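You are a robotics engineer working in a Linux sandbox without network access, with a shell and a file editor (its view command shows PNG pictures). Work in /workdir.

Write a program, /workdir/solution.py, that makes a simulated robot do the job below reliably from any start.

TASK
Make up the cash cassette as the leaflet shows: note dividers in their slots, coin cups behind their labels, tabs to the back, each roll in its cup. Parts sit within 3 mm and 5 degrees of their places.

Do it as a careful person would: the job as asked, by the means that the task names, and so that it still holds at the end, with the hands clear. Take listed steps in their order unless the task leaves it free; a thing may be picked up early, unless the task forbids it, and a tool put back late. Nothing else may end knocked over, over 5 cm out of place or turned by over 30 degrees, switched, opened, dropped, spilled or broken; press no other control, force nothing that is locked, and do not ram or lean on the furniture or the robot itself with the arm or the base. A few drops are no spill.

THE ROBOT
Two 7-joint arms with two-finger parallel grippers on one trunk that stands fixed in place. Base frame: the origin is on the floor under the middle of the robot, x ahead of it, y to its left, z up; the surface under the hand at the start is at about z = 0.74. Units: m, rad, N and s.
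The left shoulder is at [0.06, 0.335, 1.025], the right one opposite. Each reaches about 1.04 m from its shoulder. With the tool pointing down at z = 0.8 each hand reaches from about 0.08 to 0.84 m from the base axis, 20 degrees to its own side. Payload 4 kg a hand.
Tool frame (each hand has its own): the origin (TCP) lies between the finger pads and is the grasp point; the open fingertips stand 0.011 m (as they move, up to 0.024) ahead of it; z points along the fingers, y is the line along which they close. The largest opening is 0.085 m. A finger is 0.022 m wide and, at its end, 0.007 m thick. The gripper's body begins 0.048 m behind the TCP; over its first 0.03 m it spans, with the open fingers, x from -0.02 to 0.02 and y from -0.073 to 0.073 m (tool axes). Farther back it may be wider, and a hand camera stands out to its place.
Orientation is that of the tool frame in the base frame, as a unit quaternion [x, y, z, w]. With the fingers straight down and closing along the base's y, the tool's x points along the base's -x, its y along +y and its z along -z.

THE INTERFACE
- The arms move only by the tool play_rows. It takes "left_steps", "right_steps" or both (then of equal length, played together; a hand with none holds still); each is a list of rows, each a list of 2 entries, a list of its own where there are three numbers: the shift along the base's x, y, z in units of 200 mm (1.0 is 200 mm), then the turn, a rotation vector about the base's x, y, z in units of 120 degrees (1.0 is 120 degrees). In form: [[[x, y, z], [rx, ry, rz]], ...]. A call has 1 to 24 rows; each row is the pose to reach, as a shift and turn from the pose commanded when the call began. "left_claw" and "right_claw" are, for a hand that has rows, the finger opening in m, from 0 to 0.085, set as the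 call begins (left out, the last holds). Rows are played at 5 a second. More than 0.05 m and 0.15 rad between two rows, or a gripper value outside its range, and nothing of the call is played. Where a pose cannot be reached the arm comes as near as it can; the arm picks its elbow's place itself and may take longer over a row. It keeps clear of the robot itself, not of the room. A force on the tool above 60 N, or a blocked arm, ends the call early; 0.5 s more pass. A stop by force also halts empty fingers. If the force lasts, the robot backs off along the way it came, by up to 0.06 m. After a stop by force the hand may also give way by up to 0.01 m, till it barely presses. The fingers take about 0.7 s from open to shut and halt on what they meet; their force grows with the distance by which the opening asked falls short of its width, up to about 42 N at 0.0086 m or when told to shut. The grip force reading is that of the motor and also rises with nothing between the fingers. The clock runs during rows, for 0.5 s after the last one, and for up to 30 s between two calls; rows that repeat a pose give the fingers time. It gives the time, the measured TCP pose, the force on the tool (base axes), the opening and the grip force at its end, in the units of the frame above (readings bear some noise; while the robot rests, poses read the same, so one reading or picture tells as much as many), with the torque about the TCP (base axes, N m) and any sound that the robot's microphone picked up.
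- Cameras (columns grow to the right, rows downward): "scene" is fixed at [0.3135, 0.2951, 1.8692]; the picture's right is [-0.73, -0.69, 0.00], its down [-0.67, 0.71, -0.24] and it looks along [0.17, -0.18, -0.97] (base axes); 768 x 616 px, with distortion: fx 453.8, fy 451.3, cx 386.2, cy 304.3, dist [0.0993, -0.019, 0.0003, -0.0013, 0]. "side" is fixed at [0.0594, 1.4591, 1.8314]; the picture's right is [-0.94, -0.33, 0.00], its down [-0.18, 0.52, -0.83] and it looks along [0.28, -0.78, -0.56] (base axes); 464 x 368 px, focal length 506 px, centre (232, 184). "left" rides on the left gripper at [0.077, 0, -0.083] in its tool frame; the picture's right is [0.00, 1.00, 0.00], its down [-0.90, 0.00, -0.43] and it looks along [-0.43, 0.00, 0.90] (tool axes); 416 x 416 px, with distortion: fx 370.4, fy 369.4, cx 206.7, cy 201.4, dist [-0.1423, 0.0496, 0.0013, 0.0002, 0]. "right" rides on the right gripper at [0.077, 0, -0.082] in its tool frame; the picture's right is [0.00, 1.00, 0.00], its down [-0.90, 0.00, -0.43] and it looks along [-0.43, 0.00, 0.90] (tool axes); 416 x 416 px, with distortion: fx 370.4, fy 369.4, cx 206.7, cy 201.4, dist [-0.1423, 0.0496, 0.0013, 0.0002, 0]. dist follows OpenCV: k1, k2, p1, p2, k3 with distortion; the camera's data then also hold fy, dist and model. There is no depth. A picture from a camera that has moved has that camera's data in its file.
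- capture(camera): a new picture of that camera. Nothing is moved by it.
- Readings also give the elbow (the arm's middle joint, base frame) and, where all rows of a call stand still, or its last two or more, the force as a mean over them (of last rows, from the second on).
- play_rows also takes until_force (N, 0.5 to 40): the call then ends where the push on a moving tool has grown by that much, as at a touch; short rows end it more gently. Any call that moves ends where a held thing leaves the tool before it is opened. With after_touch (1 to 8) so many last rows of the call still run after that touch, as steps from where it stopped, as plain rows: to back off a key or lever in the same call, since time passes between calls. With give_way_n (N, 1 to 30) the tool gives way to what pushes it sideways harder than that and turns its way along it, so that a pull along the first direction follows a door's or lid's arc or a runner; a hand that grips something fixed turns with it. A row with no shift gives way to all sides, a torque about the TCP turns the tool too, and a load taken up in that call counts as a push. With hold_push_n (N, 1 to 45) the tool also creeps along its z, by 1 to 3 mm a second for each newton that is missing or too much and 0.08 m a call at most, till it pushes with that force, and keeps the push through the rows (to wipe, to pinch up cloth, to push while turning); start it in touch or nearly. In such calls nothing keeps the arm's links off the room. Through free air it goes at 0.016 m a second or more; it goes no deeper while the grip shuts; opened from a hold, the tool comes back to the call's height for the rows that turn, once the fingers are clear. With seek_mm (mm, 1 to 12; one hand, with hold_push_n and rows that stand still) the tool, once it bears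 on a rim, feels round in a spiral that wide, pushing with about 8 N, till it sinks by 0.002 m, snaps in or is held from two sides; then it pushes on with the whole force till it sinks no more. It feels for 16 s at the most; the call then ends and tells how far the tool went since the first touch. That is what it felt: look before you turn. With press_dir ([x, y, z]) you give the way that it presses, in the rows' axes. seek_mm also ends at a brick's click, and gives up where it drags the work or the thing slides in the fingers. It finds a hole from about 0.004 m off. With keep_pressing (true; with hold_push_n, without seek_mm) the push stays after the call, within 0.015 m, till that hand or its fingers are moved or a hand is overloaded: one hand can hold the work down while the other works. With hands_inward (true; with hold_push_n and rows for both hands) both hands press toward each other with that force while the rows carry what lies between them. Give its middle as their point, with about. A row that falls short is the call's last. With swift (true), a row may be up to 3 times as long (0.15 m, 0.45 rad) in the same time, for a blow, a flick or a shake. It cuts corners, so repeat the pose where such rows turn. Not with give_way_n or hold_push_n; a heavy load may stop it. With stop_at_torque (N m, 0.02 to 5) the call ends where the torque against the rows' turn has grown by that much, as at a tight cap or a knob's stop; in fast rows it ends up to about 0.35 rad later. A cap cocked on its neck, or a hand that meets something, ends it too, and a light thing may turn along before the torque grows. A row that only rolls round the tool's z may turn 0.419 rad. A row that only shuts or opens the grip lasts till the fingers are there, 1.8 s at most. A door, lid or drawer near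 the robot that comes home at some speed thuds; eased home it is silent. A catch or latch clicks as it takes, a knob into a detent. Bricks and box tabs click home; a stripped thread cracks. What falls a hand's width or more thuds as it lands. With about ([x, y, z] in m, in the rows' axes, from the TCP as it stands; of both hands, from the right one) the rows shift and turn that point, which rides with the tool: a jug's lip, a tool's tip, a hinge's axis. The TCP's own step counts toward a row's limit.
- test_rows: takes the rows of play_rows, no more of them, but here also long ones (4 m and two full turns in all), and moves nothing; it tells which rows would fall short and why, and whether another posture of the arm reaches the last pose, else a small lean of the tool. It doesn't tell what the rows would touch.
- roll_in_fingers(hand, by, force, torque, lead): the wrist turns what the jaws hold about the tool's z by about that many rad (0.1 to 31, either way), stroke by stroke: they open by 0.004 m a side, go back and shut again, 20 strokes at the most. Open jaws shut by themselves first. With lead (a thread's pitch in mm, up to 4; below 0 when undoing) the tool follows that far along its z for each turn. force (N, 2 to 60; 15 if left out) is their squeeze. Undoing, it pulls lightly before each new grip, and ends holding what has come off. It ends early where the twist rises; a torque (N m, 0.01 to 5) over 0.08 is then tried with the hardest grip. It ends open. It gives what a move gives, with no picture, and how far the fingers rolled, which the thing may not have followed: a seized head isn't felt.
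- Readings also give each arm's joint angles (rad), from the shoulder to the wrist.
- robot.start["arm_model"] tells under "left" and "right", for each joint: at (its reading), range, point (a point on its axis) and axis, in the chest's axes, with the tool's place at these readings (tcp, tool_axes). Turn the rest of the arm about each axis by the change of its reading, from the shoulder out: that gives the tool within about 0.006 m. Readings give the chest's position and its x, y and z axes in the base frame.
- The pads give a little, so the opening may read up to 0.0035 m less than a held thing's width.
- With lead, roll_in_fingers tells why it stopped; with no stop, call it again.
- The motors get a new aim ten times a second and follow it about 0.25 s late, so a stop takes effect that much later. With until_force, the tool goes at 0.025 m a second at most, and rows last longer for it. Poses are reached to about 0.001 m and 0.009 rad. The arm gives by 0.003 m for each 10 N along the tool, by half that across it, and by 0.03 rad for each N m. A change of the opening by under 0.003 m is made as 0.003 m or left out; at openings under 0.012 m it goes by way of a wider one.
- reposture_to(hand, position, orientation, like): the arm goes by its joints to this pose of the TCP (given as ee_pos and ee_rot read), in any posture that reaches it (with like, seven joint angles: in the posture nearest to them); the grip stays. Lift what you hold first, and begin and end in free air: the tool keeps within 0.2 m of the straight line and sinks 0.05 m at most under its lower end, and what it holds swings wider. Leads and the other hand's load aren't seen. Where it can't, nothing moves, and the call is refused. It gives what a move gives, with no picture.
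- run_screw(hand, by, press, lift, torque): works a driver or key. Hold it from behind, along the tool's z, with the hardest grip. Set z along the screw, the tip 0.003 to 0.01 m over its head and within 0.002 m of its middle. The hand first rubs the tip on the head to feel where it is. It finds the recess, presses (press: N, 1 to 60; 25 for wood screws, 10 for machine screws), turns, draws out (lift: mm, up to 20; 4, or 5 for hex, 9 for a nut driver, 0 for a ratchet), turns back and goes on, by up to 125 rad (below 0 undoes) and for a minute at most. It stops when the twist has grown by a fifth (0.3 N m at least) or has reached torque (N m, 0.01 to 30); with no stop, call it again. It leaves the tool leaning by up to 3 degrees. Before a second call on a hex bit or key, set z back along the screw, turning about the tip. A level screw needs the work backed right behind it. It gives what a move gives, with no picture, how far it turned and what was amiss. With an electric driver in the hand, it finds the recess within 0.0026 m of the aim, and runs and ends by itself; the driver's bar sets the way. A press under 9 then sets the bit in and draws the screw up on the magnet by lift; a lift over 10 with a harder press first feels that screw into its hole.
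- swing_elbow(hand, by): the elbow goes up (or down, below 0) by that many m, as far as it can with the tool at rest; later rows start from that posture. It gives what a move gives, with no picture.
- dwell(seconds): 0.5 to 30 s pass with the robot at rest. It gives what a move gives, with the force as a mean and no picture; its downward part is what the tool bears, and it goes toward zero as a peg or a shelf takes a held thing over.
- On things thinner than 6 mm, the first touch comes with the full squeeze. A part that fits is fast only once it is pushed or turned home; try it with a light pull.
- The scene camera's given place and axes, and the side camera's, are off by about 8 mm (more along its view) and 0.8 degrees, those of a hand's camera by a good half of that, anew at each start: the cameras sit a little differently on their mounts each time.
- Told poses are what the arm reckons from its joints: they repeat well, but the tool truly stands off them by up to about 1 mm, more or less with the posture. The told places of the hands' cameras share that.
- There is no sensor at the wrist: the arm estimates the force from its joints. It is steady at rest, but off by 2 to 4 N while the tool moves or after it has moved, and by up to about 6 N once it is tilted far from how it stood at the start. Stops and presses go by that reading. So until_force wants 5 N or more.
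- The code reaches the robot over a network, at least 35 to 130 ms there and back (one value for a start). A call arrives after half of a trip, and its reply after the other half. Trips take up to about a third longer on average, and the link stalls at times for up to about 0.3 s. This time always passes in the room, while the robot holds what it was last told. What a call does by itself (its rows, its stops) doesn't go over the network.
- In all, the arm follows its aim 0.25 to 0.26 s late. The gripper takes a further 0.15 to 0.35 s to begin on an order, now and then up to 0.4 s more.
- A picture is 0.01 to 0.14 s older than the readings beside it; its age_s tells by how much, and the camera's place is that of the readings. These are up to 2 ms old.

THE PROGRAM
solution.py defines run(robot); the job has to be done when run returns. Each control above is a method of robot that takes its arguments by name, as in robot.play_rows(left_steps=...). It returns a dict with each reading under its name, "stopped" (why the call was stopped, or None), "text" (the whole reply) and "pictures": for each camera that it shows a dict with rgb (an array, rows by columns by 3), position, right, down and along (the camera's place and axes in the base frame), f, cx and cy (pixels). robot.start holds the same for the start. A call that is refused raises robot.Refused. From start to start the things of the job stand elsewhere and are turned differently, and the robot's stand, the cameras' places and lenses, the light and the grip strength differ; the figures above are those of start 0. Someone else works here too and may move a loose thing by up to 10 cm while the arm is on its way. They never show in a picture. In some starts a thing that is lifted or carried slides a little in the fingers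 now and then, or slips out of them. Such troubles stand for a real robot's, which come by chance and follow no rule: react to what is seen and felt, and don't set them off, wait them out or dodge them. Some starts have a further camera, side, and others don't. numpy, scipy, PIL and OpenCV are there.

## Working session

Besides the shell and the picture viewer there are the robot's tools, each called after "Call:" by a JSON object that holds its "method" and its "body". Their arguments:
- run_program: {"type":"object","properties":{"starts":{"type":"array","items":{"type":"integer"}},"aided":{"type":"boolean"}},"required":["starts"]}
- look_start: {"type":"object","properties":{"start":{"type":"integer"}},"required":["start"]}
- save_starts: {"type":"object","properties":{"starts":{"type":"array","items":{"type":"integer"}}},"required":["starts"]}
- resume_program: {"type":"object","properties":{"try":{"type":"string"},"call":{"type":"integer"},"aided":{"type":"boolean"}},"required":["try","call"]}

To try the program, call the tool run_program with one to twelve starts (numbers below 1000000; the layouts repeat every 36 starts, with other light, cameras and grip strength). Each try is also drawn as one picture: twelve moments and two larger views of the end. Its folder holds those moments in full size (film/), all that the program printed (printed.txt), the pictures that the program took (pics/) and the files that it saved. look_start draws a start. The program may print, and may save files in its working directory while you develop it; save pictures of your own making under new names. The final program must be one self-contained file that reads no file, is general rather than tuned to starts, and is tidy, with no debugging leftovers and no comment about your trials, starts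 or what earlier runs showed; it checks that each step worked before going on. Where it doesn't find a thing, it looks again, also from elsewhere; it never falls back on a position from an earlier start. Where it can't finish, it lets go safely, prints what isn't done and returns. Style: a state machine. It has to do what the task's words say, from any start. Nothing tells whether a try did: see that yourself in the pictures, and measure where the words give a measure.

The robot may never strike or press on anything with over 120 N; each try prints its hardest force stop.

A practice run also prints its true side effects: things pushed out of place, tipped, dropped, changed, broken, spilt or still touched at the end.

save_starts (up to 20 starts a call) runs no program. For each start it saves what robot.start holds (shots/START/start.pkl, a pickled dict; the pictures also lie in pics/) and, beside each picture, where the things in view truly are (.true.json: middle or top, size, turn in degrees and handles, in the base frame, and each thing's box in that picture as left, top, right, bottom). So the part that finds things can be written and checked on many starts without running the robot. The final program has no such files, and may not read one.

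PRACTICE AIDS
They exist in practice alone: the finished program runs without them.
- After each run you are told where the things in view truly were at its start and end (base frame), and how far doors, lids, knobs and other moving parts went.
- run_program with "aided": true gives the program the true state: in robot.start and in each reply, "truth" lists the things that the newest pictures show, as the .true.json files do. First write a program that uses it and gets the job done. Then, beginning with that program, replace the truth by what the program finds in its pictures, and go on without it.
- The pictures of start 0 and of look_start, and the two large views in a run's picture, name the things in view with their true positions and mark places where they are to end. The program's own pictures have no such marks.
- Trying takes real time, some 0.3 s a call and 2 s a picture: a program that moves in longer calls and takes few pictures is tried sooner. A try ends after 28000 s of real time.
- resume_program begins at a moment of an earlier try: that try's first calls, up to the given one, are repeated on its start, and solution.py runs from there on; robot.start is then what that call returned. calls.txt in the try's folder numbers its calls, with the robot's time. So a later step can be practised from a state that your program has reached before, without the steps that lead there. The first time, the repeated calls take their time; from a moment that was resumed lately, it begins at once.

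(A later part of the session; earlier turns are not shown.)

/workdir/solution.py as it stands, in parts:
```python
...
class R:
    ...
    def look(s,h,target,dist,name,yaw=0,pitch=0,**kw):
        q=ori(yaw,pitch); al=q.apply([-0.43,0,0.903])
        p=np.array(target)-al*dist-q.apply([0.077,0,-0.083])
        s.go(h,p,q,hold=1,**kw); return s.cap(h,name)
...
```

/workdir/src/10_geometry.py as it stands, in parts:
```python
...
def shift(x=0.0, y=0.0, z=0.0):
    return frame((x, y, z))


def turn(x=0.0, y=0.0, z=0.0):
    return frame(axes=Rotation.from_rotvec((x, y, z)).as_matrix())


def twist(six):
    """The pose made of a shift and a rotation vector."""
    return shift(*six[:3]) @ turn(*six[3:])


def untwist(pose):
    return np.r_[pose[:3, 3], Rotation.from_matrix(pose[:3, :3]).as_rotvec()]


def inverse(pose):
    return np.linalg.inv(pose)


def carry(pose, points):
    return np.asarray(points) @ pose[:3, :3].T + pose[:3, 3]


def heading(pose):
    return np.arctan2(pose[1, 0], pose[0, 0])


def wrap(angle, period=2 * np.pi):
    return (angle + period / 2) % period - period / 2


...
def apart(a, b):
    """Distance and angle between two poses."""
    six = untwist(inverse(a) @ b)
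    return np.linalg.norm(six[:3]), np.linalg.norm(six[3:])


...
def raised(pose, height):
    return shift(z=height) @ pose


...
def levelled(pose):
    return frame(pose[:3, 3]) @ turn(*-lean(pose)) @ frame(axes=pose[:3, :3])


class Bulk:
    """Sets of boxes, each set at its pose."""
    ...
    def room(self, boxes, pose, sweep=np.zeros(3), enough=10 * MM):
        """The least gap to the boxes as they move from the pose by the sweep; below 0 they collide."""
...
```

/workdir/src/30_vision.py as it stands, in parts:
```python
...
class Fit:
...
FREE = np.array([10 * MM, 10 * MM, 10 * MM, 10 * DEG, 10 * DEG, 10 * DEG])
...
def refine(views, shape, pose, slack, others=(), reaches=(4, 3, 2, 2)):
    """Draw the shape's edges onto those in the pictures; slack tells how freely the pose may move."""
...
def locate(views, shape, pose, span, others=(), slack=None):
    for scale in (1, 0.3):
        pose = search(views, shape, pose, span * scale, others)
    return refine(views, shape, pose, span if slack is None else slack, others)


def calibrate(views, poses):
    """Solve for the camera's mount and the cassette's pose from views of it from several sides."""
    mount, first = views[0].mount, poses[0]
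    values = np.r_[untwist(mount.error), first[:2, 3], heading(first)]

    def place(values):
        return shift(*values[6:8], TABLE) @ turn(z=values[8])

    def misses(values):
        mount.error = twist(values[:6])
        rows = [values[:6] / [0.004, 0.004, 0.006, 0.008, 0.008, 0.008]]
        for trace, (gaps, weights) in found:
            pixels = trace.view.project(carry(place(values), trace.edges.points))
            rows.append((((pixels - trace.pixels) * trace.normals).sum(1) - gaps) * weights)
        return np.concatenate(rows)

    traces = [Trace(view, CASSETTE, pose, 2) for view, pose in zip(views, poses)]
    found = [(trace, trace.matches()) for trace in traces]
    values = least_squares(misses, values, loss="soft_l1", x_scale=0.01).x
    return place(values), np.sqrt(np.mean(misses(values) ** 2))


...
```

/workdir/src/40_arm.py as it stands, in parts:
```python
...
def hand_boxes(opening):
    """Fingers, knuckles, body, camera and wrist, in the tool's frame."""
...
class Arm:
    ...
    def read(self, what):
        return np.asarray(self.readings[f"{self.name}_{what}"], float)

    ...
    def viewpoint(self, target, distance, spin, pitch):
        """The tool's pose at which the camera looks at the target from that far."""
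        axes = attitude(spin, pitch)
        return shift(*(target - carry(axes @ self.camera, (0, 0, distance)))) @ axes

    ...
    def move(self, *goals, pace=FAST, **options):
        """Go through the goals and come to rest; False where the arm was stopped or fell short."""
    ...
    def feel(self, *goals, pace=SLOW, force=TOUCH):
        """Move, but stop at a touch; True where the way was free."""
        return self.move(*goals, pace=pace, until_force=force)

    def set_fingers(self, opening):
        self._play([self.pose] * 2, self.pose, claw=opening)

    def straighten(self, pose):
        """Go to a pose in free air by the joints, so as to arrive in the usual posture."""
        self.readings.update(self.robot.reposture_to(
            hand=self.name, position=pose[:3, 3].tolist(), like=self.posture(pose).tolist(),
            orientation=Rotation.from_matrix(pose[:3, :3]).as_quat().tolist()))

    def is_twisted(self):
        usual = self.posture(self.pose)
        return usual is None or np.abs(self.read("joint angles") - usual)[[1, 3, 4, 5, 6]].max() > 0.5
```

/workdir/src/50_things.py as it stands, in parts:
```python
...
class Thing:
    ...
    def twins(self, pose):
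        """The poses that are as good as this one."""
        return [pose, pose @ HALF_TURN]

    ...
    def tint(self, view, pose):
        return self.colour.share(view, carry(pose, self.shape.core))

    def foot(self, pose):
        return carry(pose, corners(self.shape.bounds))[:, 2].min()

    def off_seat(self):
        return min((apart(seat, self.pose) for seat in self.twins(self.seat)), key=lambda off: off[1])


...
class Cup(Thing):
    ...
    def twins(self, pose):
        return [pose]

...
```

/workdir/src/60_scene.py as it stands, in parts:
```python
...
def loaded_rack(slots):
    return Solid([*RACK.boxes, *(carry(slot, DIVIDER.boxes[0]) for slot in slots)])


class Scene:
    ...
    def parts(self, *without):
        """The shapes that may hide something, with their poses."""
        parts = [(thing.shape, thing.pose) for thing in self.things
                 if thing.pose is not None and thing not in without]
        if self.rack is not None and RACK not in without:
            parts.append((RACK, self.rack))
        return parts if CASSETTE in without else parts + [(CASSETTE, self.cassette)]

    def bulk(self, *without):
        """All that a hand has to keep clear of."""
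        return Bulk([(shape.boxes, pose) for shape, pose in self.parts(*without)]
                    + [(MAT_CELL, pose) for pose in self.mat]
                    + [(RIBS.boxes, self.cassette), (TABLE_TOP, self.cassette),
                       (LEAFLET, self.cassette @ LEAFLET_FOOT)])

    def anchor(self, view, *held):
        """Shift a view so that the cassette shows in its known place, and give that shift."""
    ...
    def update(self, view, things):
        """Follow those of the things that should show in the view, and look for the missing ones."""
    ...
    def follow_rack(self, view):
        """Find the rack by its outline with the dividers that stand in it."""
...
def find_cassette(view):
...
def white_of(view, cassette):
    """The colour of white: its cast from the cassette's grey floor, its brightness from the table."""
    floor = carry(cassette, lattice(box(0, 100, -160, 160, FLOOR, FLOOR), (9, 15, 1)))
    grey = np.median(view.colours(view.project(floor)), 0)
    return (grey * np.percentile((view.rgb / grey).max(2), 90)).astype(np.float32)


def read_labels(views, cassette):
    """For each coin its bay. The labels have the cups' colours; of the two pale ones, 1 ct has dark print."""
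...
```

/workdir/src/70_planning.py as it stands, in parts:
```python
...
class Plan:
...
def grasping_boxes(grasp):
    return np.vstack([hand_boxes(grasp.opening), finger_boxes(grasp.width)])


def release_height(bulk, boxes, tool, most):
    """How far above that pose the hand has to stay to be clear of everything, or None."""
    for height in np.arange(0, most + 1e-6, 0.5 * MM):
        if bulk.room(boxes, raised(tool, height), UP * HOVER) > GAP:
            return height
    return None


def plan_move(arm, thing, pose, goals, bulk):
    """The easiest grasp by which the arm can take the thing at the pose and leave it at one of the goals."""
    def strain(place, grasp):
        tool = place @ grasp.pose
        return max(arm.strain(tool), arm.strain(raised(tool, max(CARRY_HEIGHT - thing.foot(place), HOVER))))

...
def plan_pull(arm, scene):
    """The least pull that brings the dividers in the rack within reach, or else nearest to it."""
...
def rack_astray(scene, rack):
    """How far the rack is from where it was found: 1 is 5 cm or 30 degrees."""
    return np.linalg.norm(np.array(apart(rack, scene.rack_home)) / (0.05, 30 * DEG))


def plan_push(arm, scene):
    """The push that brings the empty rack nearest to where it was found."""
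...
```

```bash
cd /workdir && cat > src/80_job.py <<'EOF'


# ---------------------------------------------------------------- the state machine

class State(Enum):
    SET_UP = auto()
    CHOOSE = auto()
    FIND = auto()
    PLAN = auto()
    PULL_RACK = auto()
    GRASP = auto()
    CARRY = auto()
    ALIGN = auto()
    LOWER = auto()
    RELEASE = auto()
    CHECK = auto()
    INSPECT = auto()
    RETURN_RACK = auto()
    FINISH = auto()
    DONE = auto()


MOST_TRIES = 8
LANE = 70 * MM  # this far behind the cassette's middle a hand passes the leaflet
CASSETTE_SPOTS = [(0.58, 0.0), (0.5, 0.15), (0.5, -0.15), (0.66, 0.0)]
CALIBRATION_VIEWS = [  # x and y of the spot on the cassette, distance, spin, pitch
    (-0.08, 0.06, 0.28, 70, 0), (-0.08, 0.06, 0.26, 0, 0), (-0.08, 0.06, 0.28, -100, 0),
    (-0.08, -0.06, 0.22, 0, 30), (0.04, 0.06, 0.26, 0, 30)]
SEARCH_SPOTS = {"left": [(0.0, 0.36), (0.12, 0.36), (-0.08, 0.5), (0.1, 0.55), (-0.08, 0.25), (0.0, 0.05)],
                "right": [(-0.04, -0.32), (0.17, -0.31), (-0.06, -0.47), (0.12, -0.48), (0.05, -0.22), (0.0, -0.05)]}


def at_least(pose, height):
    return raised(pose, max(height - pose[2, 3], 0))


class Job:
    def __init__(self, robot):
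        readings = dict(robot.start)
        self.robot = robot
        self.arms = {name: Arm(robot, name, readings) for name in ("left", "right")}
        self.arm = self.arms["right"]
        self.scene = self.thing = self.plan = self.view = None
        self.grip = None              # the tool's pose in the frame of the thing that it holds
        self.correction = np.eye(4)   # from the tool's told pose to its pose as seen on the cassette
        self.blocked = self.inspections = self.pushes = 0

    def run(self):
        state = State.SET_UP
        while state is not State.DONE:
            state = getattr(self, "on_" + state.name.lower())()

    # ------------------------------------------------------------ moving and looking

    def other(self, arm):
        return self.arms["left" if arm.name == "right" else "right"]

    def travel(self, arm, goal, height=CLEAR_HEIGHT, **options):
        """Go up, across and down, round the front of the leaflet."""
        start, end, corners_ = at_least(arm.pose, height), at_least(goal, height), []
        if self.scene and abs(start[1, 3] - end[1, 3]) > 0.12:
            lane = self.scene.cassette[0, 3] + LANE
            corners_ = [shift(lane - pose[0, 3]) @ pose for pose in (start, end) if pose[0, 3] > lane + 0.02]
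        return arm.move(start, *corners_, end, goal, **options)

    def park(self, arm):
        if apart(arm.pose, arm.rest)[0] > 0.02:
            self.travel(arm, arm.rest)
        if arm.is_twisted():
            arm.straighten(arm.rest)

    def use(self, arm):
        self.park(self.other(arm))
        self.arm = arm

    def look_at(self, arm, target, distance, spin=0.0):
        """A picture from as nearly straight above as the arm can manage."""
        leaflet = Bulk([(LEAFLET, self.scene.cassette @ LEAFLET_FOOT)])
        options = [(abs(pitch - 20) / 40 + abs(more) / 40, arm.viewpoint(target, distance, spin + more * DEG, pitch * DEG))
                   for pitch in range(-10, 61, 10) for more in (0, 30, -30)]
        _, pose = min(options, key=lambda option: option[0] + arm.strain(option[1])
                      + 100 * (leaflet.room(hand_boxes(WIDE), option[1]) < 0))
        self.travel(arm, pose, claw=WIDE)
        return arm.look()

    def search(self, arm, things, distance=0.43):
        """Look over the table from one spot after another until none of the things is missing."""
        for x, y in SEARCH_SPOTS[arm.name]:
            if any(thing.missing for thing in things):
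                self.use(arm)
                self.scene.update(self.look_at(arm, carry(self.scene.cassette, (x, y, 0.02)), distance), things)

    def calibrate_camera(self, arm):
        """Find the cassette, and by views of it how the hand's camera sits; gives its pose and the views."""
        for x, y in CASSETTE_SPOTS:
            self.travel(arm, arm.viewpoint(np.array([x, y, TABLE + 0.02]), 0.46, 0, 25 * DEG), claw=WIDE)
            views = [arm.look()]
            cassette = find_cassette(views[0])
            if cassette is None:
                continue
            cassette = shift(*cassette[:2, 3], TABLE) @ turn(z=heading(cassette))
            for x, y, distance, spin, pitch in CALIBRATION_VIEWS:
                spot = carry(cassette, (x, y * arm.side, 0.02))
                self.travel(arm, arm.viewpoint(spot, distance, spin * DEG * arm.side, pitch * DEG))
                views.append(arm.look())
            span = np.array([20 * MM, 20 * MM, 10 * MM, 0, 0, 1.5 * DEG])
            fits = [locate([view], CASSETTE, cassette, span, slack=FREE) for view in views]
            for _ in range(2):
                cassette = calibrate(views, [fit.pose for fit in fits])
                fits = [refine([view], CASSETTE, cassette, FREE) for view in views]
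            if np.median([refine([view], CASSETTE, cassette, SNUG / 10).quality for view in views]) > 0.55:
                arm.mount.white = white_of(views[0], cassette)
                return cassette, views
            arm.mount.error = np.eye(4)
        return None, []

    def side_view(self, pose):
        """A divider shows only its edge to the hand that holds it, so the other hand looks at its face."""
        helper = self.other(self.arm)
        self.travel(helper, helper.viewpoint(pose[:3, 3], 0.32, 110 * DEG * helper.side, -25 * DEG), claw=WIDE)
        return helper.look()

    def measure(self, pose, span, slack):
        """Fit the present thing near that pose, and in the same pictures the cassette."""
        views = [self.arm.look()] + ([self.side_view(self.thing.seat)] if isinstance(self.thing, Divider) else [])
        self.thing.pose = pose
        self.correction, *_ = [self.scene.anchor(view) for view in views]
        self.view = views[0]
        return self.thing.fit(views, pose, span, self.scene.parts(self.thing), slack)

    def holds(self):
        return -4 * MM < self.arm.opening - self.plan.grasp.width < 3 * MM and self.arm.opening > 0.3 * MM

    def measure_grip(self):
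        """See where the thing sits in the fingers; it can slide only in the plane of the pads."""
        across = np.abs(self.grip[:3, 1]) > 0.7
        span = np.r_[10 * MM * ~across, 10 * DEG * across]
        fit = self.measure(self.correction @ self.arm.pose @ inverse(self.grip), span, span + FREE / 10)
        if fit.quality > 0.45:
            self.thing.pose, self.grip = fit.pose, inverse(fit.pose) @ self.view.tool
        return fit.quality > 0.45

    def over_goal(self, height):
        """The tool's told pose at which the thing is that high above its goal."""
        return inverse(self.correction) @ raised(self.plan.goal, height) @ self.grip

    def let_go(self):
        self.arm.set_fingers(self.plan.grasp.opening)
        self.arm.move(at_least(raised(self.arm.pose, 0.02), CLEAR_HEIGHT + 0.02), pace=STEADY)
        self.grip = None

    # ------------------------------------------------------------ the states

    def on_set_up(self):
        for arm in self.arms.values():
            arm.straighten(arm.rest)
        for arm in self.arms.values():
            self.use(arm)
            cassette, views = self.calibrate_camera(arm)
            if cassette is None:
                return State.FINISH
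            self.scene = self.scene or Scene(cassette, read_labels(views, cassette))
            self.search(arm, [thing for thing in self.scene.things if thing.hand == arm.name])
        self.scene.rack_home = self.scene.rack
        return State.CHOOSE

    def on_choose(self):
        self.thing = next((thing for thing in self.scene.things if not thing.seated), None)
        return State.FIND if self.thing else State.INSPECT

    def on_find(self):
        thing, arm = self.thing, self.arms[self.thing.hand]
        thing.tries += 1
        if thing.tries > MOST_TRIES:
            return State.RETURN_RACK
        for searcher in (arm, self.other(arm)):
            self.search(searcher, [thing], 0.43 if thing.tries % 2 else 0.33)
        if not thing.missing:
            self.use(arm)
            self.view = self.look_at(arm, carry(thing.pose, thing.shape.core).mean(0), 0.24)
            self.scene.update(self.view, [other for other in self.scene.things if not other.seated
                                          and (other.pose is None or apart(other.pose, thing.pose)[0] < 0.2)])
        return State.FIND if thing.missing else State.PLAN

    def on_plan(self):
        thing = self.thing
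        self.plan = plan_move(self.arm, thing, thing.pose, thing.twins(thing.seat), self.scene.bulk(thing))
        if self.plan:
            return State.GRASP
        return State.PULL_RACK if thing in self.scene.racked else State.FIND

    def drive_rack(self, shove):
        start = shove.path[0]
        self.travel(self.arm, raised(start, HOVER), claw=shove.opening)
        if self.arm.feel(start):
            self.arm.feel(*shove.path[1:], force=15.0)
        self.scene.rack = levelled(self.arm.pose @ inverse(shove.path[-1]) @ shove.end)
        self.scene.rack[2, 3] = TABLE
        back = self.arm.pose @ inverse(shove.path[1]) @ start
        self.arm.move(back, at_least(back, CLEAR_HEIGHT), pace=STEADY)
        self.scene.follow_rack(self.look_at(self.arm, self.scene.rack[:3, 3], 0.27))

    def on_pull_rack(self):
        shove = plan_pull(self.arm, self.scene)
        if shove:
            self.drive_rack(shove)
        return State.FIND

    def on_grasp(self):
        arm, thing, grasp = self.arm, self.thing, self.plan.grasp
        if not self.travel(arm, raised(thing.pose @ grasp.pose, HOVER), claw=grasp.opening):
            return State.FIND
        last = arm.look()
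        shape, pose, others = thing.shape, thing.pose, self.scene.parts(thing)
        if thing in self.scene.racked:
            shape, pose = loaded_rack(self.scene.racked.values()), self.scene.rack
            others = self.scene.parts(RACK, *self.scene.racked)
        fit = refine([self.view, last], shape, pose, np.array([3 * MM, 3 * MM, 3 * MM, 0, 0, 2 * DEG]), others)
        if refine([last], shape, fit.pose, SNUG / 2, others).quality < 0.45:
            return State.FIND
        thing.pose = fit.pose @ inverse(pose) @ thing.pose
        tool = thing.pose @ grasp.pose
        if arm.feel(raised(tool, HOVER * 0.8), tool) or apart(arm.pose, tool)[0] < 2 * MM:
            arm.set_fingers(0.0)
            if self.holds():
                self.grip, self.correction, self.blocked = grasp.pose, np.eye(4), 0
                return State.CARRY
        self.let_go()
        return State.FIND

    def on_carry(self):
        arm, thing = self.arm, self.thing
        height = arm.pose[2, 3] + max(CARRY_HEIGHT - thing.foot(thing.pose), 0.01)
        if (arm.feel(raised(arm.pose, 0.02), force=15.0)
                and self.travel(arm, at_least(self.over_goal(0), height), height, pace=STEADY) and self.holds()):
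            self.scene.racked.pop(thing, None)
            return State.ALIGN
        self.let_go()
        return State.FIND

    def final_height(self):
        boxes = grasping_boxes(self.plan.grasp)
        return release_height(self.scene.bulk(self.thing), boxes, self.plan.goal @ self.grip, 0.06)

    def on_align(self):
        for _ in range(4):
            if not (self.holds() and self.measure_grip()):
                self.let_go()
                return State.FIND
            mouth = TABLE + (WALL + 4) * MM - self.thing.foot(self.plan.goal)
            target = self.over_goal(max(mouth, self.final_height() + 3 * MM))
            there = np.all(np.array(apart(self.arm.pose, target)) < (1.5 * MM, 1.5 * DEG))
            self.arm.feel(at_least(target, self.arm.pose[2, 3]), target)
            if there:
                break
        return State.LOWER

    def on_lower(self):
        start, target = self.arm.pose, self.over_goal(max(self.final_height(), 0.5 * MM))
        self.arm.feel(target, pace=CREEP * 1.5)
        if self.arm.pose[2, 3] - target[2, 3] < 3 * MM or self.blocked == 3:
            return State.RELEASE
        self.blocked += 1
        self.arm.move(start, pace=SLOW)
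        return State.ALIGN

    def on_release(self):
        self.let_go()
        return State.CHECK

    def on_check(self):
        thing = self.thing
        span = np.array([10 * MM, 3 * MM, 5 * MM, 0, 5 * DEG, 0])
        fit = self.measure(self.plan.goal, span, FREE / 5)
        thing.pose, thing.seated = fit.pose, True
        return State.CHOOSE

    def on_inspect(self):
        return State.RETURN_RACK

    def on_return_rack(self):
        scene = self.scene
        if scene.rack is None or self.pushes == 3 or rack_astray(scene, scene.rack) < 0.5:
            return State.FINISH
        self.pushes += 1
        self.use(self.arms["right"])
        scene.follow_rack(self.look_at(self.arm, scene.rack[:3, 3], 0.27))
        shove = plan_push(self.arm, scene)
        if shove:
            self.drive_rack(shove)
        return State.RETURN_RACK

    def on_finish(self):
        for arm in (self.arm, self.other(self.arm)):
            self.park(arm)
        undone = [thing.name for thing in self.scene.things if not thing.seated] if self.scene else ["everything"]
        print("Not done: " + ", ".join(undone) if undone else "The cassette is made up.")
        return State.DONE


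def run(robot):
    Job(robot).run()
EOF
python3 - <<'EOF'
p='/workdir/src/30_vision.py'; s=open(p).read()
s=s.replace("    return place(values), np.sqrt(np.mean(misses(values) ** 2))","    mount.error = twist(values[:6])\n    return place(values)")
open(p,'w').write(s)
EOF
cat > dev/hook.py <<'EOF'


# ================= development hooks
import pickle as _pk, time as _time, traceback as _tb
np.set_printoptions(suppress=True,precision=1,linewidth=200)
_log=open('log.txt','w',buffering=1); _N={'view':0,'call':0,'job':None,'truth':None}
def LOG(*a): print(*a,file=_log)
_NAMES=dict(zip(COINS,['one cent','two cent','five cent','ten cent','twenty cent','fifty cent','one euro','two euro']))
def _six(p): return untwist(p)/[MM,MM,MM,DEG,DEG,DEG]
def _vs_truth(thing,pose):
    T=_N['truth']
    if not T or pose is None: return ''
    n='note divider' if isinstance(thing,Divider) else _NAMES[thing.name.rsplit(' ',1)[0]]+' '+thing.name.rsplit(' ',1)[1]
    c=carry(pose,thing.shape.bounds.mean(0)); T=[t for t in T if t['name']==n]
    if not T: return ''
    t=min(T,key=lambda t:np.linalg.norm(c-t['centre']))
    return 'err%s yaw%.0f tilt%s'%((c-t['centre'])/MM,wrap(heading(pose)/DEG-t['yaw']-90*(n[0]!='n'),thing.turns*10),t['tilt'])
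class _Robot:
    def __init__(s,r): s._r=r; s.start=r.start; s.Refused=r.Refused
    def __getattr__(s,n):
        f=getattr(s._r,n)
        def g(**k):
            _N['call']+=1
            try: o=f(**k)
            except s.Refused as e: LOG('   REFUSED',n,e); raise
            if o.get('truth'): _N['truth']=o['truth']
            if n=='capture': _N['pic']=o['pictures'][k['camera']]
            elif o.get('stopped') or 'reach' in o['text'] or 'sound' in o['text'].lower() or 'heard' in o['text'].lower():
                LOG('   #%d'%_N['call'],'STOP',o.get('stopped'),'|',' '.join(l for l in o['text'].split('\n') if not l.startswith(('left_','right_','chest','time_s')))[:300])
            if n=='reposture_to': LOG('   reposture',k['hand'])
            return o
        return g
def _wrap(cls,name,after):
    f=getattr(cls,name)
    def g(self,*a,**k):
        r=f(self,*a,**k); after(self,r,*a,**k); return r
    setattr(cls,name,g)
def _a_look(arm,v):
    _N['view']+=1; v.n=_N['view']; p=dict(_N['pic']); rgb=p.pop('rgb')
    cv2.imwrite('v%03d.jpg'%v.n,np.asarray(rgb)[...,::-1],[cv2.IMWRITE_JPEG_QUALITY,97,cv2.IMWRITE_JPEG_SAMPLING_FACTOR,cv2.IMWRITE_JPEG_SAMPLING_FACTOR_444])
    _N.setdefault('views',{})[v.n]=dict(pic=p,tool=v.tool,opening=v.opening,arm=arm.name,truth=_N['truth'],call=_N['call'])
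_wrap(Arm,'look',_a_look)
def _a_feel(arm,r,*goals,**k):
    if not r: LOG('   feel stop: off',(arm.pose[:3,3]-goals[-1][:3,3])/MM,'F',arm.read('contact_force'),'w %.1f'%(arm.opening/MM))
_wrap(Arm,'feel',_a_feel)
_wrap(Arm,'set_fingers',lambda arm,r,o:LOG('   fingers %.0f: w %.1f f %.0f F'%(o/MM,arm.opening/MM,arm.read('grip_force')),arm.read('contact_force')))
def _a_fit(t,fit,views,pose,span,others,slack=None):
    J=_N['job']
    if J.thing is t and not t.missing:
        LOG('   fit v%s q%.2f s%.2f tint%.2f d'%([v.n for v in views],fit.quality,fit.share,t.tint(views[0],fit.pose)),_six(inverse(pose)@fit.pose),_vs_truth(t,fit.pose))
        _N.setdefault('fits',[]).append(dict(views=[(v.n,v.told,v.tool) for v in views],name=t.name,start=pose,pose=fit.pose,span=span,slack=slack,q=fit.quality,poses={x.name:x.pose for x in J.scene.things},rack=J.scene.rack))
_wrap(Thing,'fit',_a_fit)
_wrap(Scene,'anchor',lambda s,c,v,*a:LOG('   anchor v%d'%v.n,_six(inverse(v.tool)@c@v.tool)))
_wrap(Scene,'follow_rack',lambda s,r,v:LOG('   rack v%d'%v.n,s.rack_missing,None if s.rack is None else _six(s.rack)[[0,1,5]],[_vs_truth(d,d.pose) for d in s.racked][:1]))
_wrap(Scene,'update',lambda s,r,v,things:any(t.missing for t in things) and LOG('   update v%d missing'%v.n,[t.name for t in things if t.missing]))
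def _a_cal(J,r,arm):
    LOG('   cal',arm.name,None if r[0] is None else _six(r[0])[[0,1,5]],_six(arm.mount.error),np.round(arm.mount.white*100),r[0] is not None and read_labels(r[1],r[0]))
_wrap(Job,'calibrate_camera',_a_cal)
def _state(name):
    f=getattr(Job,name)
    def g(J):
        t=_time.process_time(); c=_N['call']
        if name=='on_find': LOG('%s try %d #%d t%.0f'%(J.thing.name.upper(),J.thing.tries+1,c,J.arm.readings['time_s']))
        r=f(J); x=''
        if name=='on_plan' and r is State.GRASP:
            g=J.plan.grasp.pose; x='%s tip%s pitch%.0f spin%.0f>%.0f cost%.1f'%(J.plan.arm.name,carry(g,(0,0,.024))/MM,np.arcsin(g[2,0])/DEG,heading(J.thing.pose@g)/DEG,heading(J.plan.goal@g)/DEG,J.plan.cost)
        if name=='on_set_up' and J.scene: x='\n      '.join(['']+[t.name+' '+_vs_truth(t,t.pose) for t in J.scene.things if _vs_truth(t,t.pose)])
        if name=='on_check' and J.thing.pose is not None: x='off %.1f mm %.1f deg'%tuple(np.array(J.thing.off_seat())/(MM,DEG))
        if name in('on_lower','on_carry'): x='F%s w%.1f'%(J.arm.read('contact_force'),J.arm.opening/MM)+(' TWISTED %s'%J.arm.read('joint angles') if J.arm.is_twisted() else '')
        if name not in('on_choose','on_release'): LOG(' %s>%s #%d cpu%.1f'%(name[3:],r.name,_N['call'],_time.process_time()-t),x)
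        if name=='on_choose' and J.thing and STOP_AT and J.thing.name==STOP_AT: return State.RETURN_RACK
        return r
    setattr(Job,name,g)
for _n in [n for n in dir(Job) if n.startswith('on_')]: _state(_n)
STOP_AT=None
#EXTRA
def run(robot):
    J=None
    try:
        J=_N['job']=Job(_Robot(robot)); J.run()
    except Exception:
        LOG(_tb.format_exc()); print(_tb.format_exc()[-400:])
    if J and J.scene: print('t%.0f'%J.arm.readings['time_s'],'tries',{t.name:t.tries for t in J.scene.things if t.tries>1})
    _pk.dump(dict(views=_N.get('views'),fits=_N.get('fits'),cassette=J.scene and J.scene.cassette,mounts={n:(a.mount.error,a.mount.white) for n,a in J.arms.items()}),open('data.pkl','wb'))
EOF
cat > dev/build.sh <<'EOF'
#!/bin/bash
cd /workdir; cat src/[0-9]*.py > solution.py
if [ "$1" != final ]; then python3 - "$1" <<'PY'
import sys
h=open('/workdir/dev/hook.py').read()
open('/workdir/solution.py','a').write(h.replace('#EXTRA',open(sys.argv[1]).read() if sys.argv[1] else ''))
PY
fi
python3 -c "import runpy; runpy.run_path('/workdir/solution.py')" && wc -l solution.py
EOF
chmod +x dev/build.sh; dev/build.sh
```

```text
1436 solution.py
```

Call:
{"method": "run_program", "body": {"starts": [10,1], "aided": true}}

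```text
start 10: the program ran to its end; ended at 1122 s after 700 calls; force stops 0; side effects: none; picture: runs/007_start10/film.png
truly, at the start (base frame, m): note divider middle [0.71, -0.271, 0.769], turned -97.0 degrees; note divider middle [0.742, -0.274, 0.769], turned -97.0 degrees; note divider middle [0.774, -0.278, 0.769], turned -97.0 degrees; one cent cup middle [0.631, 0.349, 0.767], turned -96.0 degrees; two cent cup middle [0.463, 0.537, 0.767], turned -74.0 degrees; five cent cup middle [0.501, 0.453, 0.767], turned -98.0 degrees; ten cent cup middle [0.488, 0.28, 0.767], turned -99.0 degrees; twenty cent cup middle [0.681, 0.428, 0.767], turned 90.0 degrees; fifty cent cup middle [0.659, 0.509, 0.767], turned -99.0 degrees; one euro cup middle [0.48, 0.382, 0.767], turned -96.0 degrees; two euro cup middle [0.682, 0.28, 0.767], turned -86.0 degrees; one cent roll middle [0.48, -0.294, 0.758], turned -91.0 degrees; two cent roll middle [0.591, -0.343, 0.76], turned -91.0 degrees; five cent roll middle [0.593, -0.194, 0.761], turned -91.0 degrees; ten cent roll middle [0.481, -0.242, 0.76], turned -91.0 degrees; twenty cent roll middle [0.592, -0.294, 0.761], turned -91.0 degrees
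truly, at the end (base frame, m): note divider middle [0.645, -0.011, 0.771], turned -161.0 degrees; note divider middle [0.67, 0.075, 0.765], turned -179.0 degrees; note divider middle [0.649, 0.121, 0.764], turned -180.0 degrees; one cent cup middle [0.507, 0.205, 0.774], turned -89.0 degrees; two cent cup middle [0.507, 0.117, 0.774], turned 91.0 degrees; five cent cup middle [0.592, 0.101, 0.781], turned -179.0 degrees; ten cent cup middle [0.507, 0.073, 0.774], turned -89.0 degrees; twenty cent cup middle [0.508, 0.029, 0.774], turned -89.0 degrees; fifty cent cup middle [0.509, -0.014, 0.774], turned -89.0 degrees; one euro cup middle [0.51, -0.059, 0.774], turned -89.0 degrees; two euro cup middle [0.51, -0.103, 0.774], turned 91.0 degrees; one cent roll middle [0.502, 0.205, 0.759], turned -89.0 degrees; two cent roll middle [0.51, 0.16, 0.757], turned -90.0 degrees; five cent roll middle [0.509, 0.118, 0.762], turned -91.0 degrees; ten cent roll middle [0.516, 0.074, 0.761], turned -89.0 degrees; twenty cent roll middle [0.502, 0.029, 0.762], turned -89.0 degrees
Not done: 2 euro roll
t1122 tries {'1 ct roll': 2, '2 euro roll': 9}

start 1: the program ran to its end; ended at 750 s after 417 calls; force stops 0; side effects: none; picture: runs/007_start1/film.png
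truly, at the start (base frame, m): note divider middle [0.853, -0.315, 0.769], turned -82.0 degrees; note divider middle [0.885, -0.31, 0.769], turned -82.0 degrees; note divider middle [0.917, -0.306, 0.769], turned -82.0 degrees; one cent cup middle [0.738, 0.31, 0.767], turned -88.0 degrees; two cent cup middle [0.599, 0.491, 0.767], turned -80.0 degrees; five cent cup middle [0.598, 0.407, 0.767], turned -79.0 degrees; ten cent cup middle [0.559, 0.219, 0.767], turned -92.0 degrees; twenty cent cup middle [0.841, 0.371, 0.767], turned -86.0 degrees; fifty cent cup middle [0.748, 0.446, 0.767], turned -74.0 degrees; one euro cup middle [0.567, 0.295, 0.767], turned -84.0 degrees; two euro cup middle [0.758, 0.226, 0.767], turned -93.0 degrees; one cent roll middle [0.575, -0.345, 0.758], turned -87.0 degrees; two cent roll middle [0.689, -0.387, 0.76], turned -87.0 degrees; five cent roll middle [0.681, -0.238, 0.761], turned -87.0 degrees; ten cent roll middle [0.572, -0.294, 0.76], turned -87.0 degrees; twenty cent roll middle [0.687, -0.338, 0.761], turned -87.0 degrees
truly, at the end (base frame, m): note divider middle [0.746, -0.088, 0.771], turned 0.0 degrees; note divider middle [0.746, 0.001, 0.771], turned 0.0 degrees; note divider middle [0.767, 0.09, 0.786], turned 0.0 degrees; one cent cup middle [0.608, 0.154, 0.774], turned -90.0 degrees; two cent cup middle [0.608, 0.11, 0.774], turned -90.0 degrees; five cent cup middle [0.609, 0.066, 0.774], turned -90.0 degrees; ten cent cup middle [0.608, 0.022, 0.774], turned -90.0 degrees; twenty cent cup middle [0.852, 0.296, 0.76], turned 104.0 degrees; fifty cent cup middle [0.748, 0.446, 0.767], turned -74.0 degrees; one euro cup middle [0.567, 0.295, 0.767], turned -84.0 degrees; two euro cup middle [0.758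, 0.226, 0.767], turned -93.0 degrees; one cent roll middle [0.575, -0.345, 0.758], turned -87.0 degrees; two cent roll middle [0.689, -0.387, 0.76], turned -87.0 degrees; five cent roll middle [0.681, -0.238, 0.761], turned -87.0 degrees; ten cent roll middle [0.572, -0.294, 0.76], turned -87.0 degrees; twenty cent roll middle [0.687, -0.338, 0.761], turned -87.0 degrees
Not done: 20 ct cup, 50 ct cup, 1 euro cup, 2 euro cup, 1 ct roll, 2 ct roll, 5 ct roll, 10 ct roll, 20 ct roll, 50 ct roll, 1 euro roll, 2 euro roll
t750 tries {'right note divider': 2, '20 ct cup': 9}
```

```bash
cd /workdir; cat runs/007_start1/log.txt | cut -c1-190 | awk '/20 CT CUP try 3/{exit} {print}' | grep -v anchor | sed 's/  */ /g'
```

```text
 reposture left
 reposture right
 cal left [678.9 0.4 -0. ] [ 0.4 2.2 -3.7 0.1 -0.1 -0. ] [98. 95. 88.] [0 1 2 3 4 5 6 7]
 update v9 missing ['5 ct cup', '10 ct cup']
 update v10 missing ['10 ct cup']
 update v11 missing ['10 ct cup']
 update v12 missing ['10 ct cup']
 cal right [679. 0.4 0.2] [-1.5 1.2 -6.9 -0.3 -0.3 -0. ] [86. 82. 74.] [0 1 2 3 4 5 6 7]
 rack v20 True None ['']
 update v20 missing ['right note divider', 'middle note divider', 'left note divider']
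 rack v21 False [ 884.7 -310.4 -81.6] ['err[ 0. -0.1 0. ] yaw0 tilt0']
 set_up>CHOOSE #43 cpu17.9 
 right note divider err[ 0. -0.1 0. ] yaw0 tilt0
 middle note divider err[-0.3 -0.4 0. ] yaw0 tilt0
 left note divider err[-0.7 0.3 0. ] yaw0 tilt0
 1 ct cup err[0.3 0.3 0. ] yaw-0 tilt0
 2 ct cup err[-0.2 -0.3 0. ] yaw0 tilt0
 5 ct cup err[-0.3 0. 0. ] yaw0 tilt0
 10 ct cup err[-0.3 -0.3 0. ] yaw-0 tilt0
 20 ct cup err[-0.4 -0.5 0. ] yaw-0 tilt0
 50 ct cup err[-0.1 0.3 0. ] yaw-0 tilt0
 1 euro cup err[0.2 0.6 0. ] yaw0 tilt0
 2 euro cup err[ 0.3 -0.3 0. ] yaw-0 tilt0
 1 ct roll err[-1.5 -0.5 0. ] yaw0 tilt90
 2 ct roll err[ 0.3 -1.2 -0.7] yaw0 tilt90
 5 ct roll err[-0.8 -0.5 -0.4] yaw0 tilt90
 10 ct roll err[-0.1 -0. -0.2] yaw0 tilt90
 20 ct roll err[-0.7 -0.7 0. ] yaw0 tilt90
RIGHT NOTE DIVIDER try 1 #43 t94
 rack v22 False [ 884.8 -309.9 -81.6] ['err[0.1 0.4 0. ] yaw0 tilt0']
 find>PLAN #45 cpu0.2 
 plan>PULL_RACK #45 cpu0.0 
 rack v23 True [ 824.4 -333.4 -56.8] ['err[-0.9 -0.6 0. ] yaw-25 tilt5']
 pull_rack>FIND #52 cpu3.0 
RIGHT NOTE DIVIDER try 2 #52 t116
 rack v24 True [ 824.4 -333.4 -56.8] ['err[-0.9 -0.6 0. ] yaw-25 tilt5']
 update v24 missing ['right note divider']
 rack v25 False [ 828.1 -330.8 -56.8] ['err[-0.7 0.6 0. ] yaw0 tilt0']
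 rack v26 False [ 828.6 -331.1 -56.8] ['err[-0.2 0.4 0. ] yaw0 tilt0']
 find>PLAN #58 cpu1.6 
 plan>GRASP #58 cpu0.0 right tip[0.1 0. 0.3] pitch24 spin-57>-0 cost1.0
 fingers 0: w 2.7 f 33 F [-0.8 -2.2 -1.4]
 grasp>CARRY #62 cpu0.1 
 carry>ALIGN #64 cpu0.0 F[-0.9 -2.6 0.2] w2.7
 fit v[28, 29] q0.82 s1.00 tint1.00 d [-0.5 -0.2 0.5 -0.6 0.3 -0. ] err[ 0.1 0.4 -0.4] yaw0 tilt0
 fit v[30, 31] q0.86 s1.00 tint1.00 d [-0.1 -0. 0.2 -0.2 -0. 0.1] err[ 0.1 -0.6 0.3] yaw0 tilt1
 align>LOWER #72 cpu0.3 
 lower>RELEASE #73 cpu0.0 F[-1.4 -3.1 4. ] w2.7
 fingers 18: w 18.0 f 0 F [-0.9 -2.7 0.1]
 fit v[32, 33] q0.94 s0.96 tint1.00 d [-3.7 -0.2 3.3 -0.6 -0. -0.1] err[-3.6 0.2 0.3] yaw-0 tilt0
 check>CHOOSE #78 cpu0.1 off 4.9 mm 0.6 deg
MIDDLE NOTE DIVIDER try 1 #78 t161
 rack v34 False [ 828.7 -331.1 -56.8] ['err[-0.3 -0.1 0. ] yaw0 tilt0']
 find>PLAN #81 cpu1.1 
 plan>GRASP #81 cpu0.0 right tip[0.1 0. 0.3] pitch24 spin-57>-0 cost1.7
 fingers 0: w 2.7 f 33 F [-0.6 -1.7 -0.3]
 grasp>CARRY #85 cpu0.1 
 carry>ALIGN #88 cpu0.0 F[-1.1 -2.6 -1.5] w2.7
 fit v[36, 37] q0.84 s1.00 tint1.00 d [-0.3 0. 0.2 -0.4 0.1 0.1] err[-0.1 0.2 0.6] yaw-0 tilt1
 fit v[38, 39] q0.85 s1.00 tint1.00 d [-0.1 -0.5 -0. 0.1 -0.1 -0. ] err[0.3 0.1 0.1] yaw-0 tilt0
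 align>LOWER #96 cpu0.3 
 lower>RELEASE #97 cpu0.0 F[-3. -3.7 6.4] w2.7
 fingers 18: w 18.0 f 0 F [-1. -2.4 0. ]
 fit v[40, 41] q0.95 s0.96 tint1.00 d [-3.7 -0.2 3.1 -0.9 -0.1 -0. ] err[-3.6 -0.8 0.1] yaw-0 tilt0
 check>CHOOSE #102 cpu0.1 off 4.8 mm 0.9 deg
LEFT NOTE DIVIDER try 1 #102 t207
 rack v42 False [ 829.1 -330.9 -56.4] ['err[ 1.8 0.8 -0. ] yaw1 tilt5']
 find>PLAN #105 cpu0.1 
 plan>GRASP #105 cpu0.0 right tip[-14.9 0. 1.7] pitch32 spin-56>-0 cost2.4
 fingers 0: w 2.7 f 33 F [-0.6 -2.7 -0.2]
 grasp>CARRY #109 cpu0.1 
 carry>ALIGN #112 cpu0.0 F[-1.8 -3. -0.3] w2.7
 fit v[44, 45] q0.83 s1.00 tint1.00 d [-4.6 -0.1 1.4 -0.1 -0.2 0. ] err[-5.5 -0.5 -0.4] yaw0 tilt0
 fit v[46, 47] q0.85 s1.00 tint1.00 d [ 5.6 -0.1 0.2 -0.3 0.1 0. ] err[ 0.2 -0.7 0.3] yaw0 tilt0
 fit v[48, 49] q0.85 s1.00 tint1.00 d [-4.6 -0.1 -0.7 -0.2 -0.3 0.1] err[-3.9 0.2 -0.3] yaw-0 tilt0
 fit v[50, 51] q0.87 s1.00 tint1.00 d [ 4.2 -0.1 0.1 -0. 0.3 -0.2] err[-0.1 -0.7 0.4] yaw0 tilt1
 align>LOWER #128 cpu0.6 
 #129 STOP stopped in row 7 (right hand): the force on the tool changed by as much as was asked; the commanded pose now lies on the row's line, as far along as the tool got | right joints 
 feel stop: off [ 0.1 0.2 26.6] F [-3. -3.7 -0.2] w 2.7
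 lower>ALIGN #130 cpu0.0 F[-1.6 -3. -0.6] w2.7
 fit v[52, 53] q0.83 s1.00 tint1.00 d [ 0. 0.1 0.2 0. -0.5 0.1] err[-0.6 0.3 -0.3] yaw-0 tilt1
 align>LOWER #134 cpu0.1 
 #135 STOP stopped in row 7 (right hand): the force on the tool changed by as much as was asked; the commanded pose now lies on the row's line, as far along as the tool got | right joints 
 feel stop: off [ 0.4 -0.1 26.2] F [-1.4 -2.9 -2. ] w 2.7
 lower>ALIGN #136 cpu0.0 F[-2. -3. -2.6] w2.7
 fit v[54, 55] q0.84 s1.00 tint1.00 d [-3.5 -0.1 0.2 0. -1.3 -0.1] err[-3.8 0.1 0.2] yaw-0 tilt1
 fit v[56, 57] q0.84 s1.00 tint1.00 d [ 3.5 0.1 0.4 -0.1 -0.1 0. ] err[-0.4 -0.4 -0.1] yaw0 tilt1
 fit v[58, 59] q0.85 s1.00 tint1.00 d [-4. -0.1 -0. -0. -0.2 0. ] err[-3.8 -0.5 0.3] yaw0 tilt1
 fit v[60, 61] q0.85 s1.00 tint1.00 d [-2.9 0. -0.1 0.1 -0.1 0. ] err[-6.9 -0.8 0.3] yaw0 tilt1
 align>LOWER #152 cpu0.6 
 #153 STOP stopped in row 13 (right hand): the force on the tool changed by as much as was asked; the commanded pose now lies on the row's line, as far along as the tool got | right joints
 feel stop: off [-0.2 1.3 12.6] F [-2. -2. -0.1] w 2.7
 lower>ALIGN #154 cpu0.0 F[-1.5 -2.7 -2.5] w2.7
 fit v[62, 63] q0.76 s0.99 tint1.00 d [-5.1 -0.1 1.4 -0. -9.8 -0.3] err[-11.8 -0.5 -2.2] yaw-0 tilt9
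 fit v[64, 65] q0.82 s1.00 tint1.00 d [-3.7 0.4 0.2 -0.2 0. 0.1] err[-15.7 0.2 0.5] yaw-0 tilt1
 fit v[66, 67] q0.79 s1.00 tint1.00 d [-4.1 -0.1 -0.3 -0. -0.1 -0. ] err[-19.9 -0.8 -0.7] yaw-0 tilt1
 fit v[68, 69] q0.75 s1.00 tint1.00 d [-4. -0.1 0.4 0.1 -0. 0.1] err[-23.9 -0.2 -0. ] yaw0 tilt1
 align>LOWER #170 cpu0.6 
 #171 STOP stopped in row 7 (right hand): the force on the tool changed by as much as was asked; the commanded pose now lies on the row's line, as far along as the tool got | right joints 
 feel stop: off [ 1.5 0.1 27.7] F [-2. -2.3 -0.1] w 2.7
 lower>RELEASE #171 cpu0.0 F[-2. -2.3 -0.1] w2.7
 fingers 18: w 18.0 f 0 F [-1.7 -1.6 -0.3]
 fit v[70, 71] q0.58 s0.91 tint0.83 d [-3.2 1.5 7.2 -0.4 -2. -0.3] err[-24.1 -0.2 -10.8] yaw-0 tilt12
 check>CHOOSE #176 cpu0.1 off 8.0 mm 2.1 deg
1 CT CUP try 1 #176 t302
 fit v[72] q0.71 s0.93 tint0.99 d [-0.1 -0.1 0. 0. 0. 0.1] err[0.2 0.2 0. ] yaw0 tilt0
 find>PLAN #179 cpu0.2 
 plan>GRASP #179 cpu0.1 left tip[ 0. -18.7 19.3] pitch0 spin2>-0 cost0.1
 fingers 0: w 2.7 f 33 F [-0.5 0.1 2.5]
 grasp>CARRY #183 cpu0.1 
 carry>ALIGN #185 cpu0.0 F[ 0. 1.5 -0.3] w2.7
 fit v[74] q0.86 s0.60 tint0.73 d [ 0.6 0.2 -0.5 0.1 -0.3 -0.2] err[-0.2 0.6 -0.3] yaw-0 tilt0
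 fit v[75] q0.79 s0.60 tint0.82 d [ 0.3 -0.1 0.4 0. -0.2 -0.1] err[-0.4 0.6 -0.2] yaw0 tilt0
 align>LOWER #189 cpu0.3 
 lower>RELEASE #190 cpu0.0 F[-1.5 1.5 5.8] w2.7
 fingers 13: w 12.8 f 0 F [0.5 0.5 1.5]
 fit v[76] q0.65 s0.75 tint0.96 d [-1.9 0.2 0.9 0.8 4.3 0.2] err[ 0.9 0.2 -2.2] yaw0 tilt0
 check>CHOOSE #193 cpu0.1 off 2.1 mm 4.4 deg
2 CT CUP try 1 #193 t338
 fit v[77] q0.99 s0.95 tint0.99 d [ 0.4 0.1 0. 0. 0. -0.1] err[ 0.2 -0.1 0. ] yaw0 tilt0
 find>PLAN #195 cpu0.1 
 plan>GRASP #195 cpu0.1 left tip[ 0. -18.7 19.3] pitch0 spin10>-0 cost0.0
 fingers 0: w 2.7 f 32 F [-0.5 1.1 1. ]
 grasp>CARRY #199 cpu0.1 
 carry>ALIGN #201 cpu0.0 F[-0.8 0.8 1.5] w2.7
 fit v[79] q0.88 s0.58 tint0.73 d [-0.3 -0.3 0.2 -0.4 0.2 -0. ] err[-0.1 0.3 -0.6] yaw-0 tilt0
 fit v[80] q0.90 s0.58 tint0.73 d [ 0.3 0.2 -0.1 0.5 -0.1 -0.3] err[-0.4 0.1 -0.3] yaw-0 tilt0
 align>LOWER #205 cpu0.3 
 lower>RELEASE #206 cpu0.0 F[0.2 1.5 4.3] w2.7
 fingers 13: w 12.8 f 0 F [1.9 1.2 0.3]
 fit v[81] q0.95 s0.79 tint1.00 d [-0.3 -0.6 2.7 -0.7 -0.2 0.1] err[ 0.3 0.1 -0.3] yaw0 tilt0
 check>CHOOSE #209 cpu0.1 off 2.8 mm 0.7 deg
5 CT CUP try 1 #209 t369
 fit v[82] q1.00 s0.95 tint1.00 d [-0. 0.1 0. 0. 0. -0.1] err[-0.3 0.1 0. ] yaw0 tilt0
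 find>PLAN #211 cpu0.1 
 plan>GRASP #211 cpu0.1 left tip[ 0. -18.7 19.3] pitch0 spin11>-0 cost0.0
 fingers 0: w 2.7 f 32 F [0.4 0.2 0.9]
 grasp>CARRY #215 cpu0.1 
 carry>ALIGN #217 cpu0.0 F[0.7 1.3 0.2] w2.7
 fit v[84] q0.88 s0.60 tint1.00 d [-0.2 -0.2 -0.9 -0.2 0.1 -0.1] err[-0.3 -0.1 -0.4] yaw0 tilt0
 fit v[85] q0.97 s0.59 tint1.00 d [-0.2 0.3 -0.4 0.4 0.2 -0.2] err[-0. 0.5 -0.8] yaw-1 tilt0
 align>LOWER #221 cpu0.3 
 lower>RELEASE #222 cpu0.0 F[ 0.1 -0.1 4. ] w2.7
 fingers 13: w 12.8 f 0 F [-0.8 -0.9 0.5]
 fit v[86] q0.96 s0.77 tint1.00 d [-0.6 -0.1 2.4 0.6 0.4 0. ] err[-0.8 0.1 -0.6] yaw0 tilt0
 check>CHOOSE #225 cpu0.1 off 2.5 mm 0.7 deg
10 CT CUP try 1 #225 t398
 fit v[87] q0.99 s0.93 tint1.00 d [ 0.2 0.2 0. 0. 0. -0. ] err[-0.1 -0.1 0. ] yaw-0 tilt0
 find>PLAN #227 cpu0.2 
 plan>GRASP #227 cpu0.1 left tip[ 0. -18.7 19.3] pitch0 spin-2>-0 cost0.0
 fingers 0: w 2.7 f 33 F [1. 0.8 2.2]
 grasp>CARRY #231 cpu0.1 
 carry>ALIGN #233 cpu0.0 F[-0.3 1.2 -1.5] w2.7
 fit v[89] q0.97 s0.58 tint1.00 d [-0.4 0.3 -5.9 0.4 0.8 -0.2] err[0.3 0.4 0.1] yaw-0 tilt1
 fit v[90] q0.99 s0.58 tint1.00 d [-0.1 -0.1 -0.2 0.1 -0.1 -0.1] err[-0.1 0.3 -0.3] yaw0 tilt0
 align>LOWER #237 cpu0.3 
 lower>RELEASE #238 cpu0.0 F[-1.5 0.6 5.8] w2.7
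 fingers 13: w 12.8 f 0 F [-0.3 0.4 2.3]
 fit v[91] q0.95 s0.77 tint1.00 d [ 0.6 0.1 1.8 0.8 -1. -0.2] err[ 0.8 0.2 -1.2] yaw-0 tilt0
 check>CHOOSE #241 cpu0.1 off 1.9 mm 1.3 deg
20 CT CUP try 1 #241 t426
 fit v[92] q0.99 s0.94 tint1.00 d [0.1 0.6 0. 0. 0. 0. ] err[-0.3 0.2 0. ] yaw-0 tilt0
 find>PLAN #243 cpu0.1 
 plan>GRASP #243 cpu0.0 left tip[ 0.1 -18.7 23.8] pitch24 spin4>-0 cost0.9
 fingers 0: w 2.7 f 33 F [0.5 1.5 1.2]
 grasp>CARRY #247 cpu0.1 
 #249 STOP stopped in row 6 (left hand): the held thing left the tool; the commanded pose is now the measured one | left joints allow a turn about the tool's z of: [3.665, -3.491] stopped 
 fingers 13: w 12.8 f 0 F [ 3.1 0.8 -0.1]
 carry>FIND #251 cpu0.0 F[ 1.6 0. -1.3] w12.8
20 CT CUP try 2 #251 t444
 fit v[94] q0.04 s0.99 tint0.00 d [ 4.4 -6.9 0. 0. 0. -5.3] err[-6.4 68.6 6.6] yaw165 tilt90
 update v94 missing ['20 ct cup']
 find>FIND #253 cpu0.9 
```

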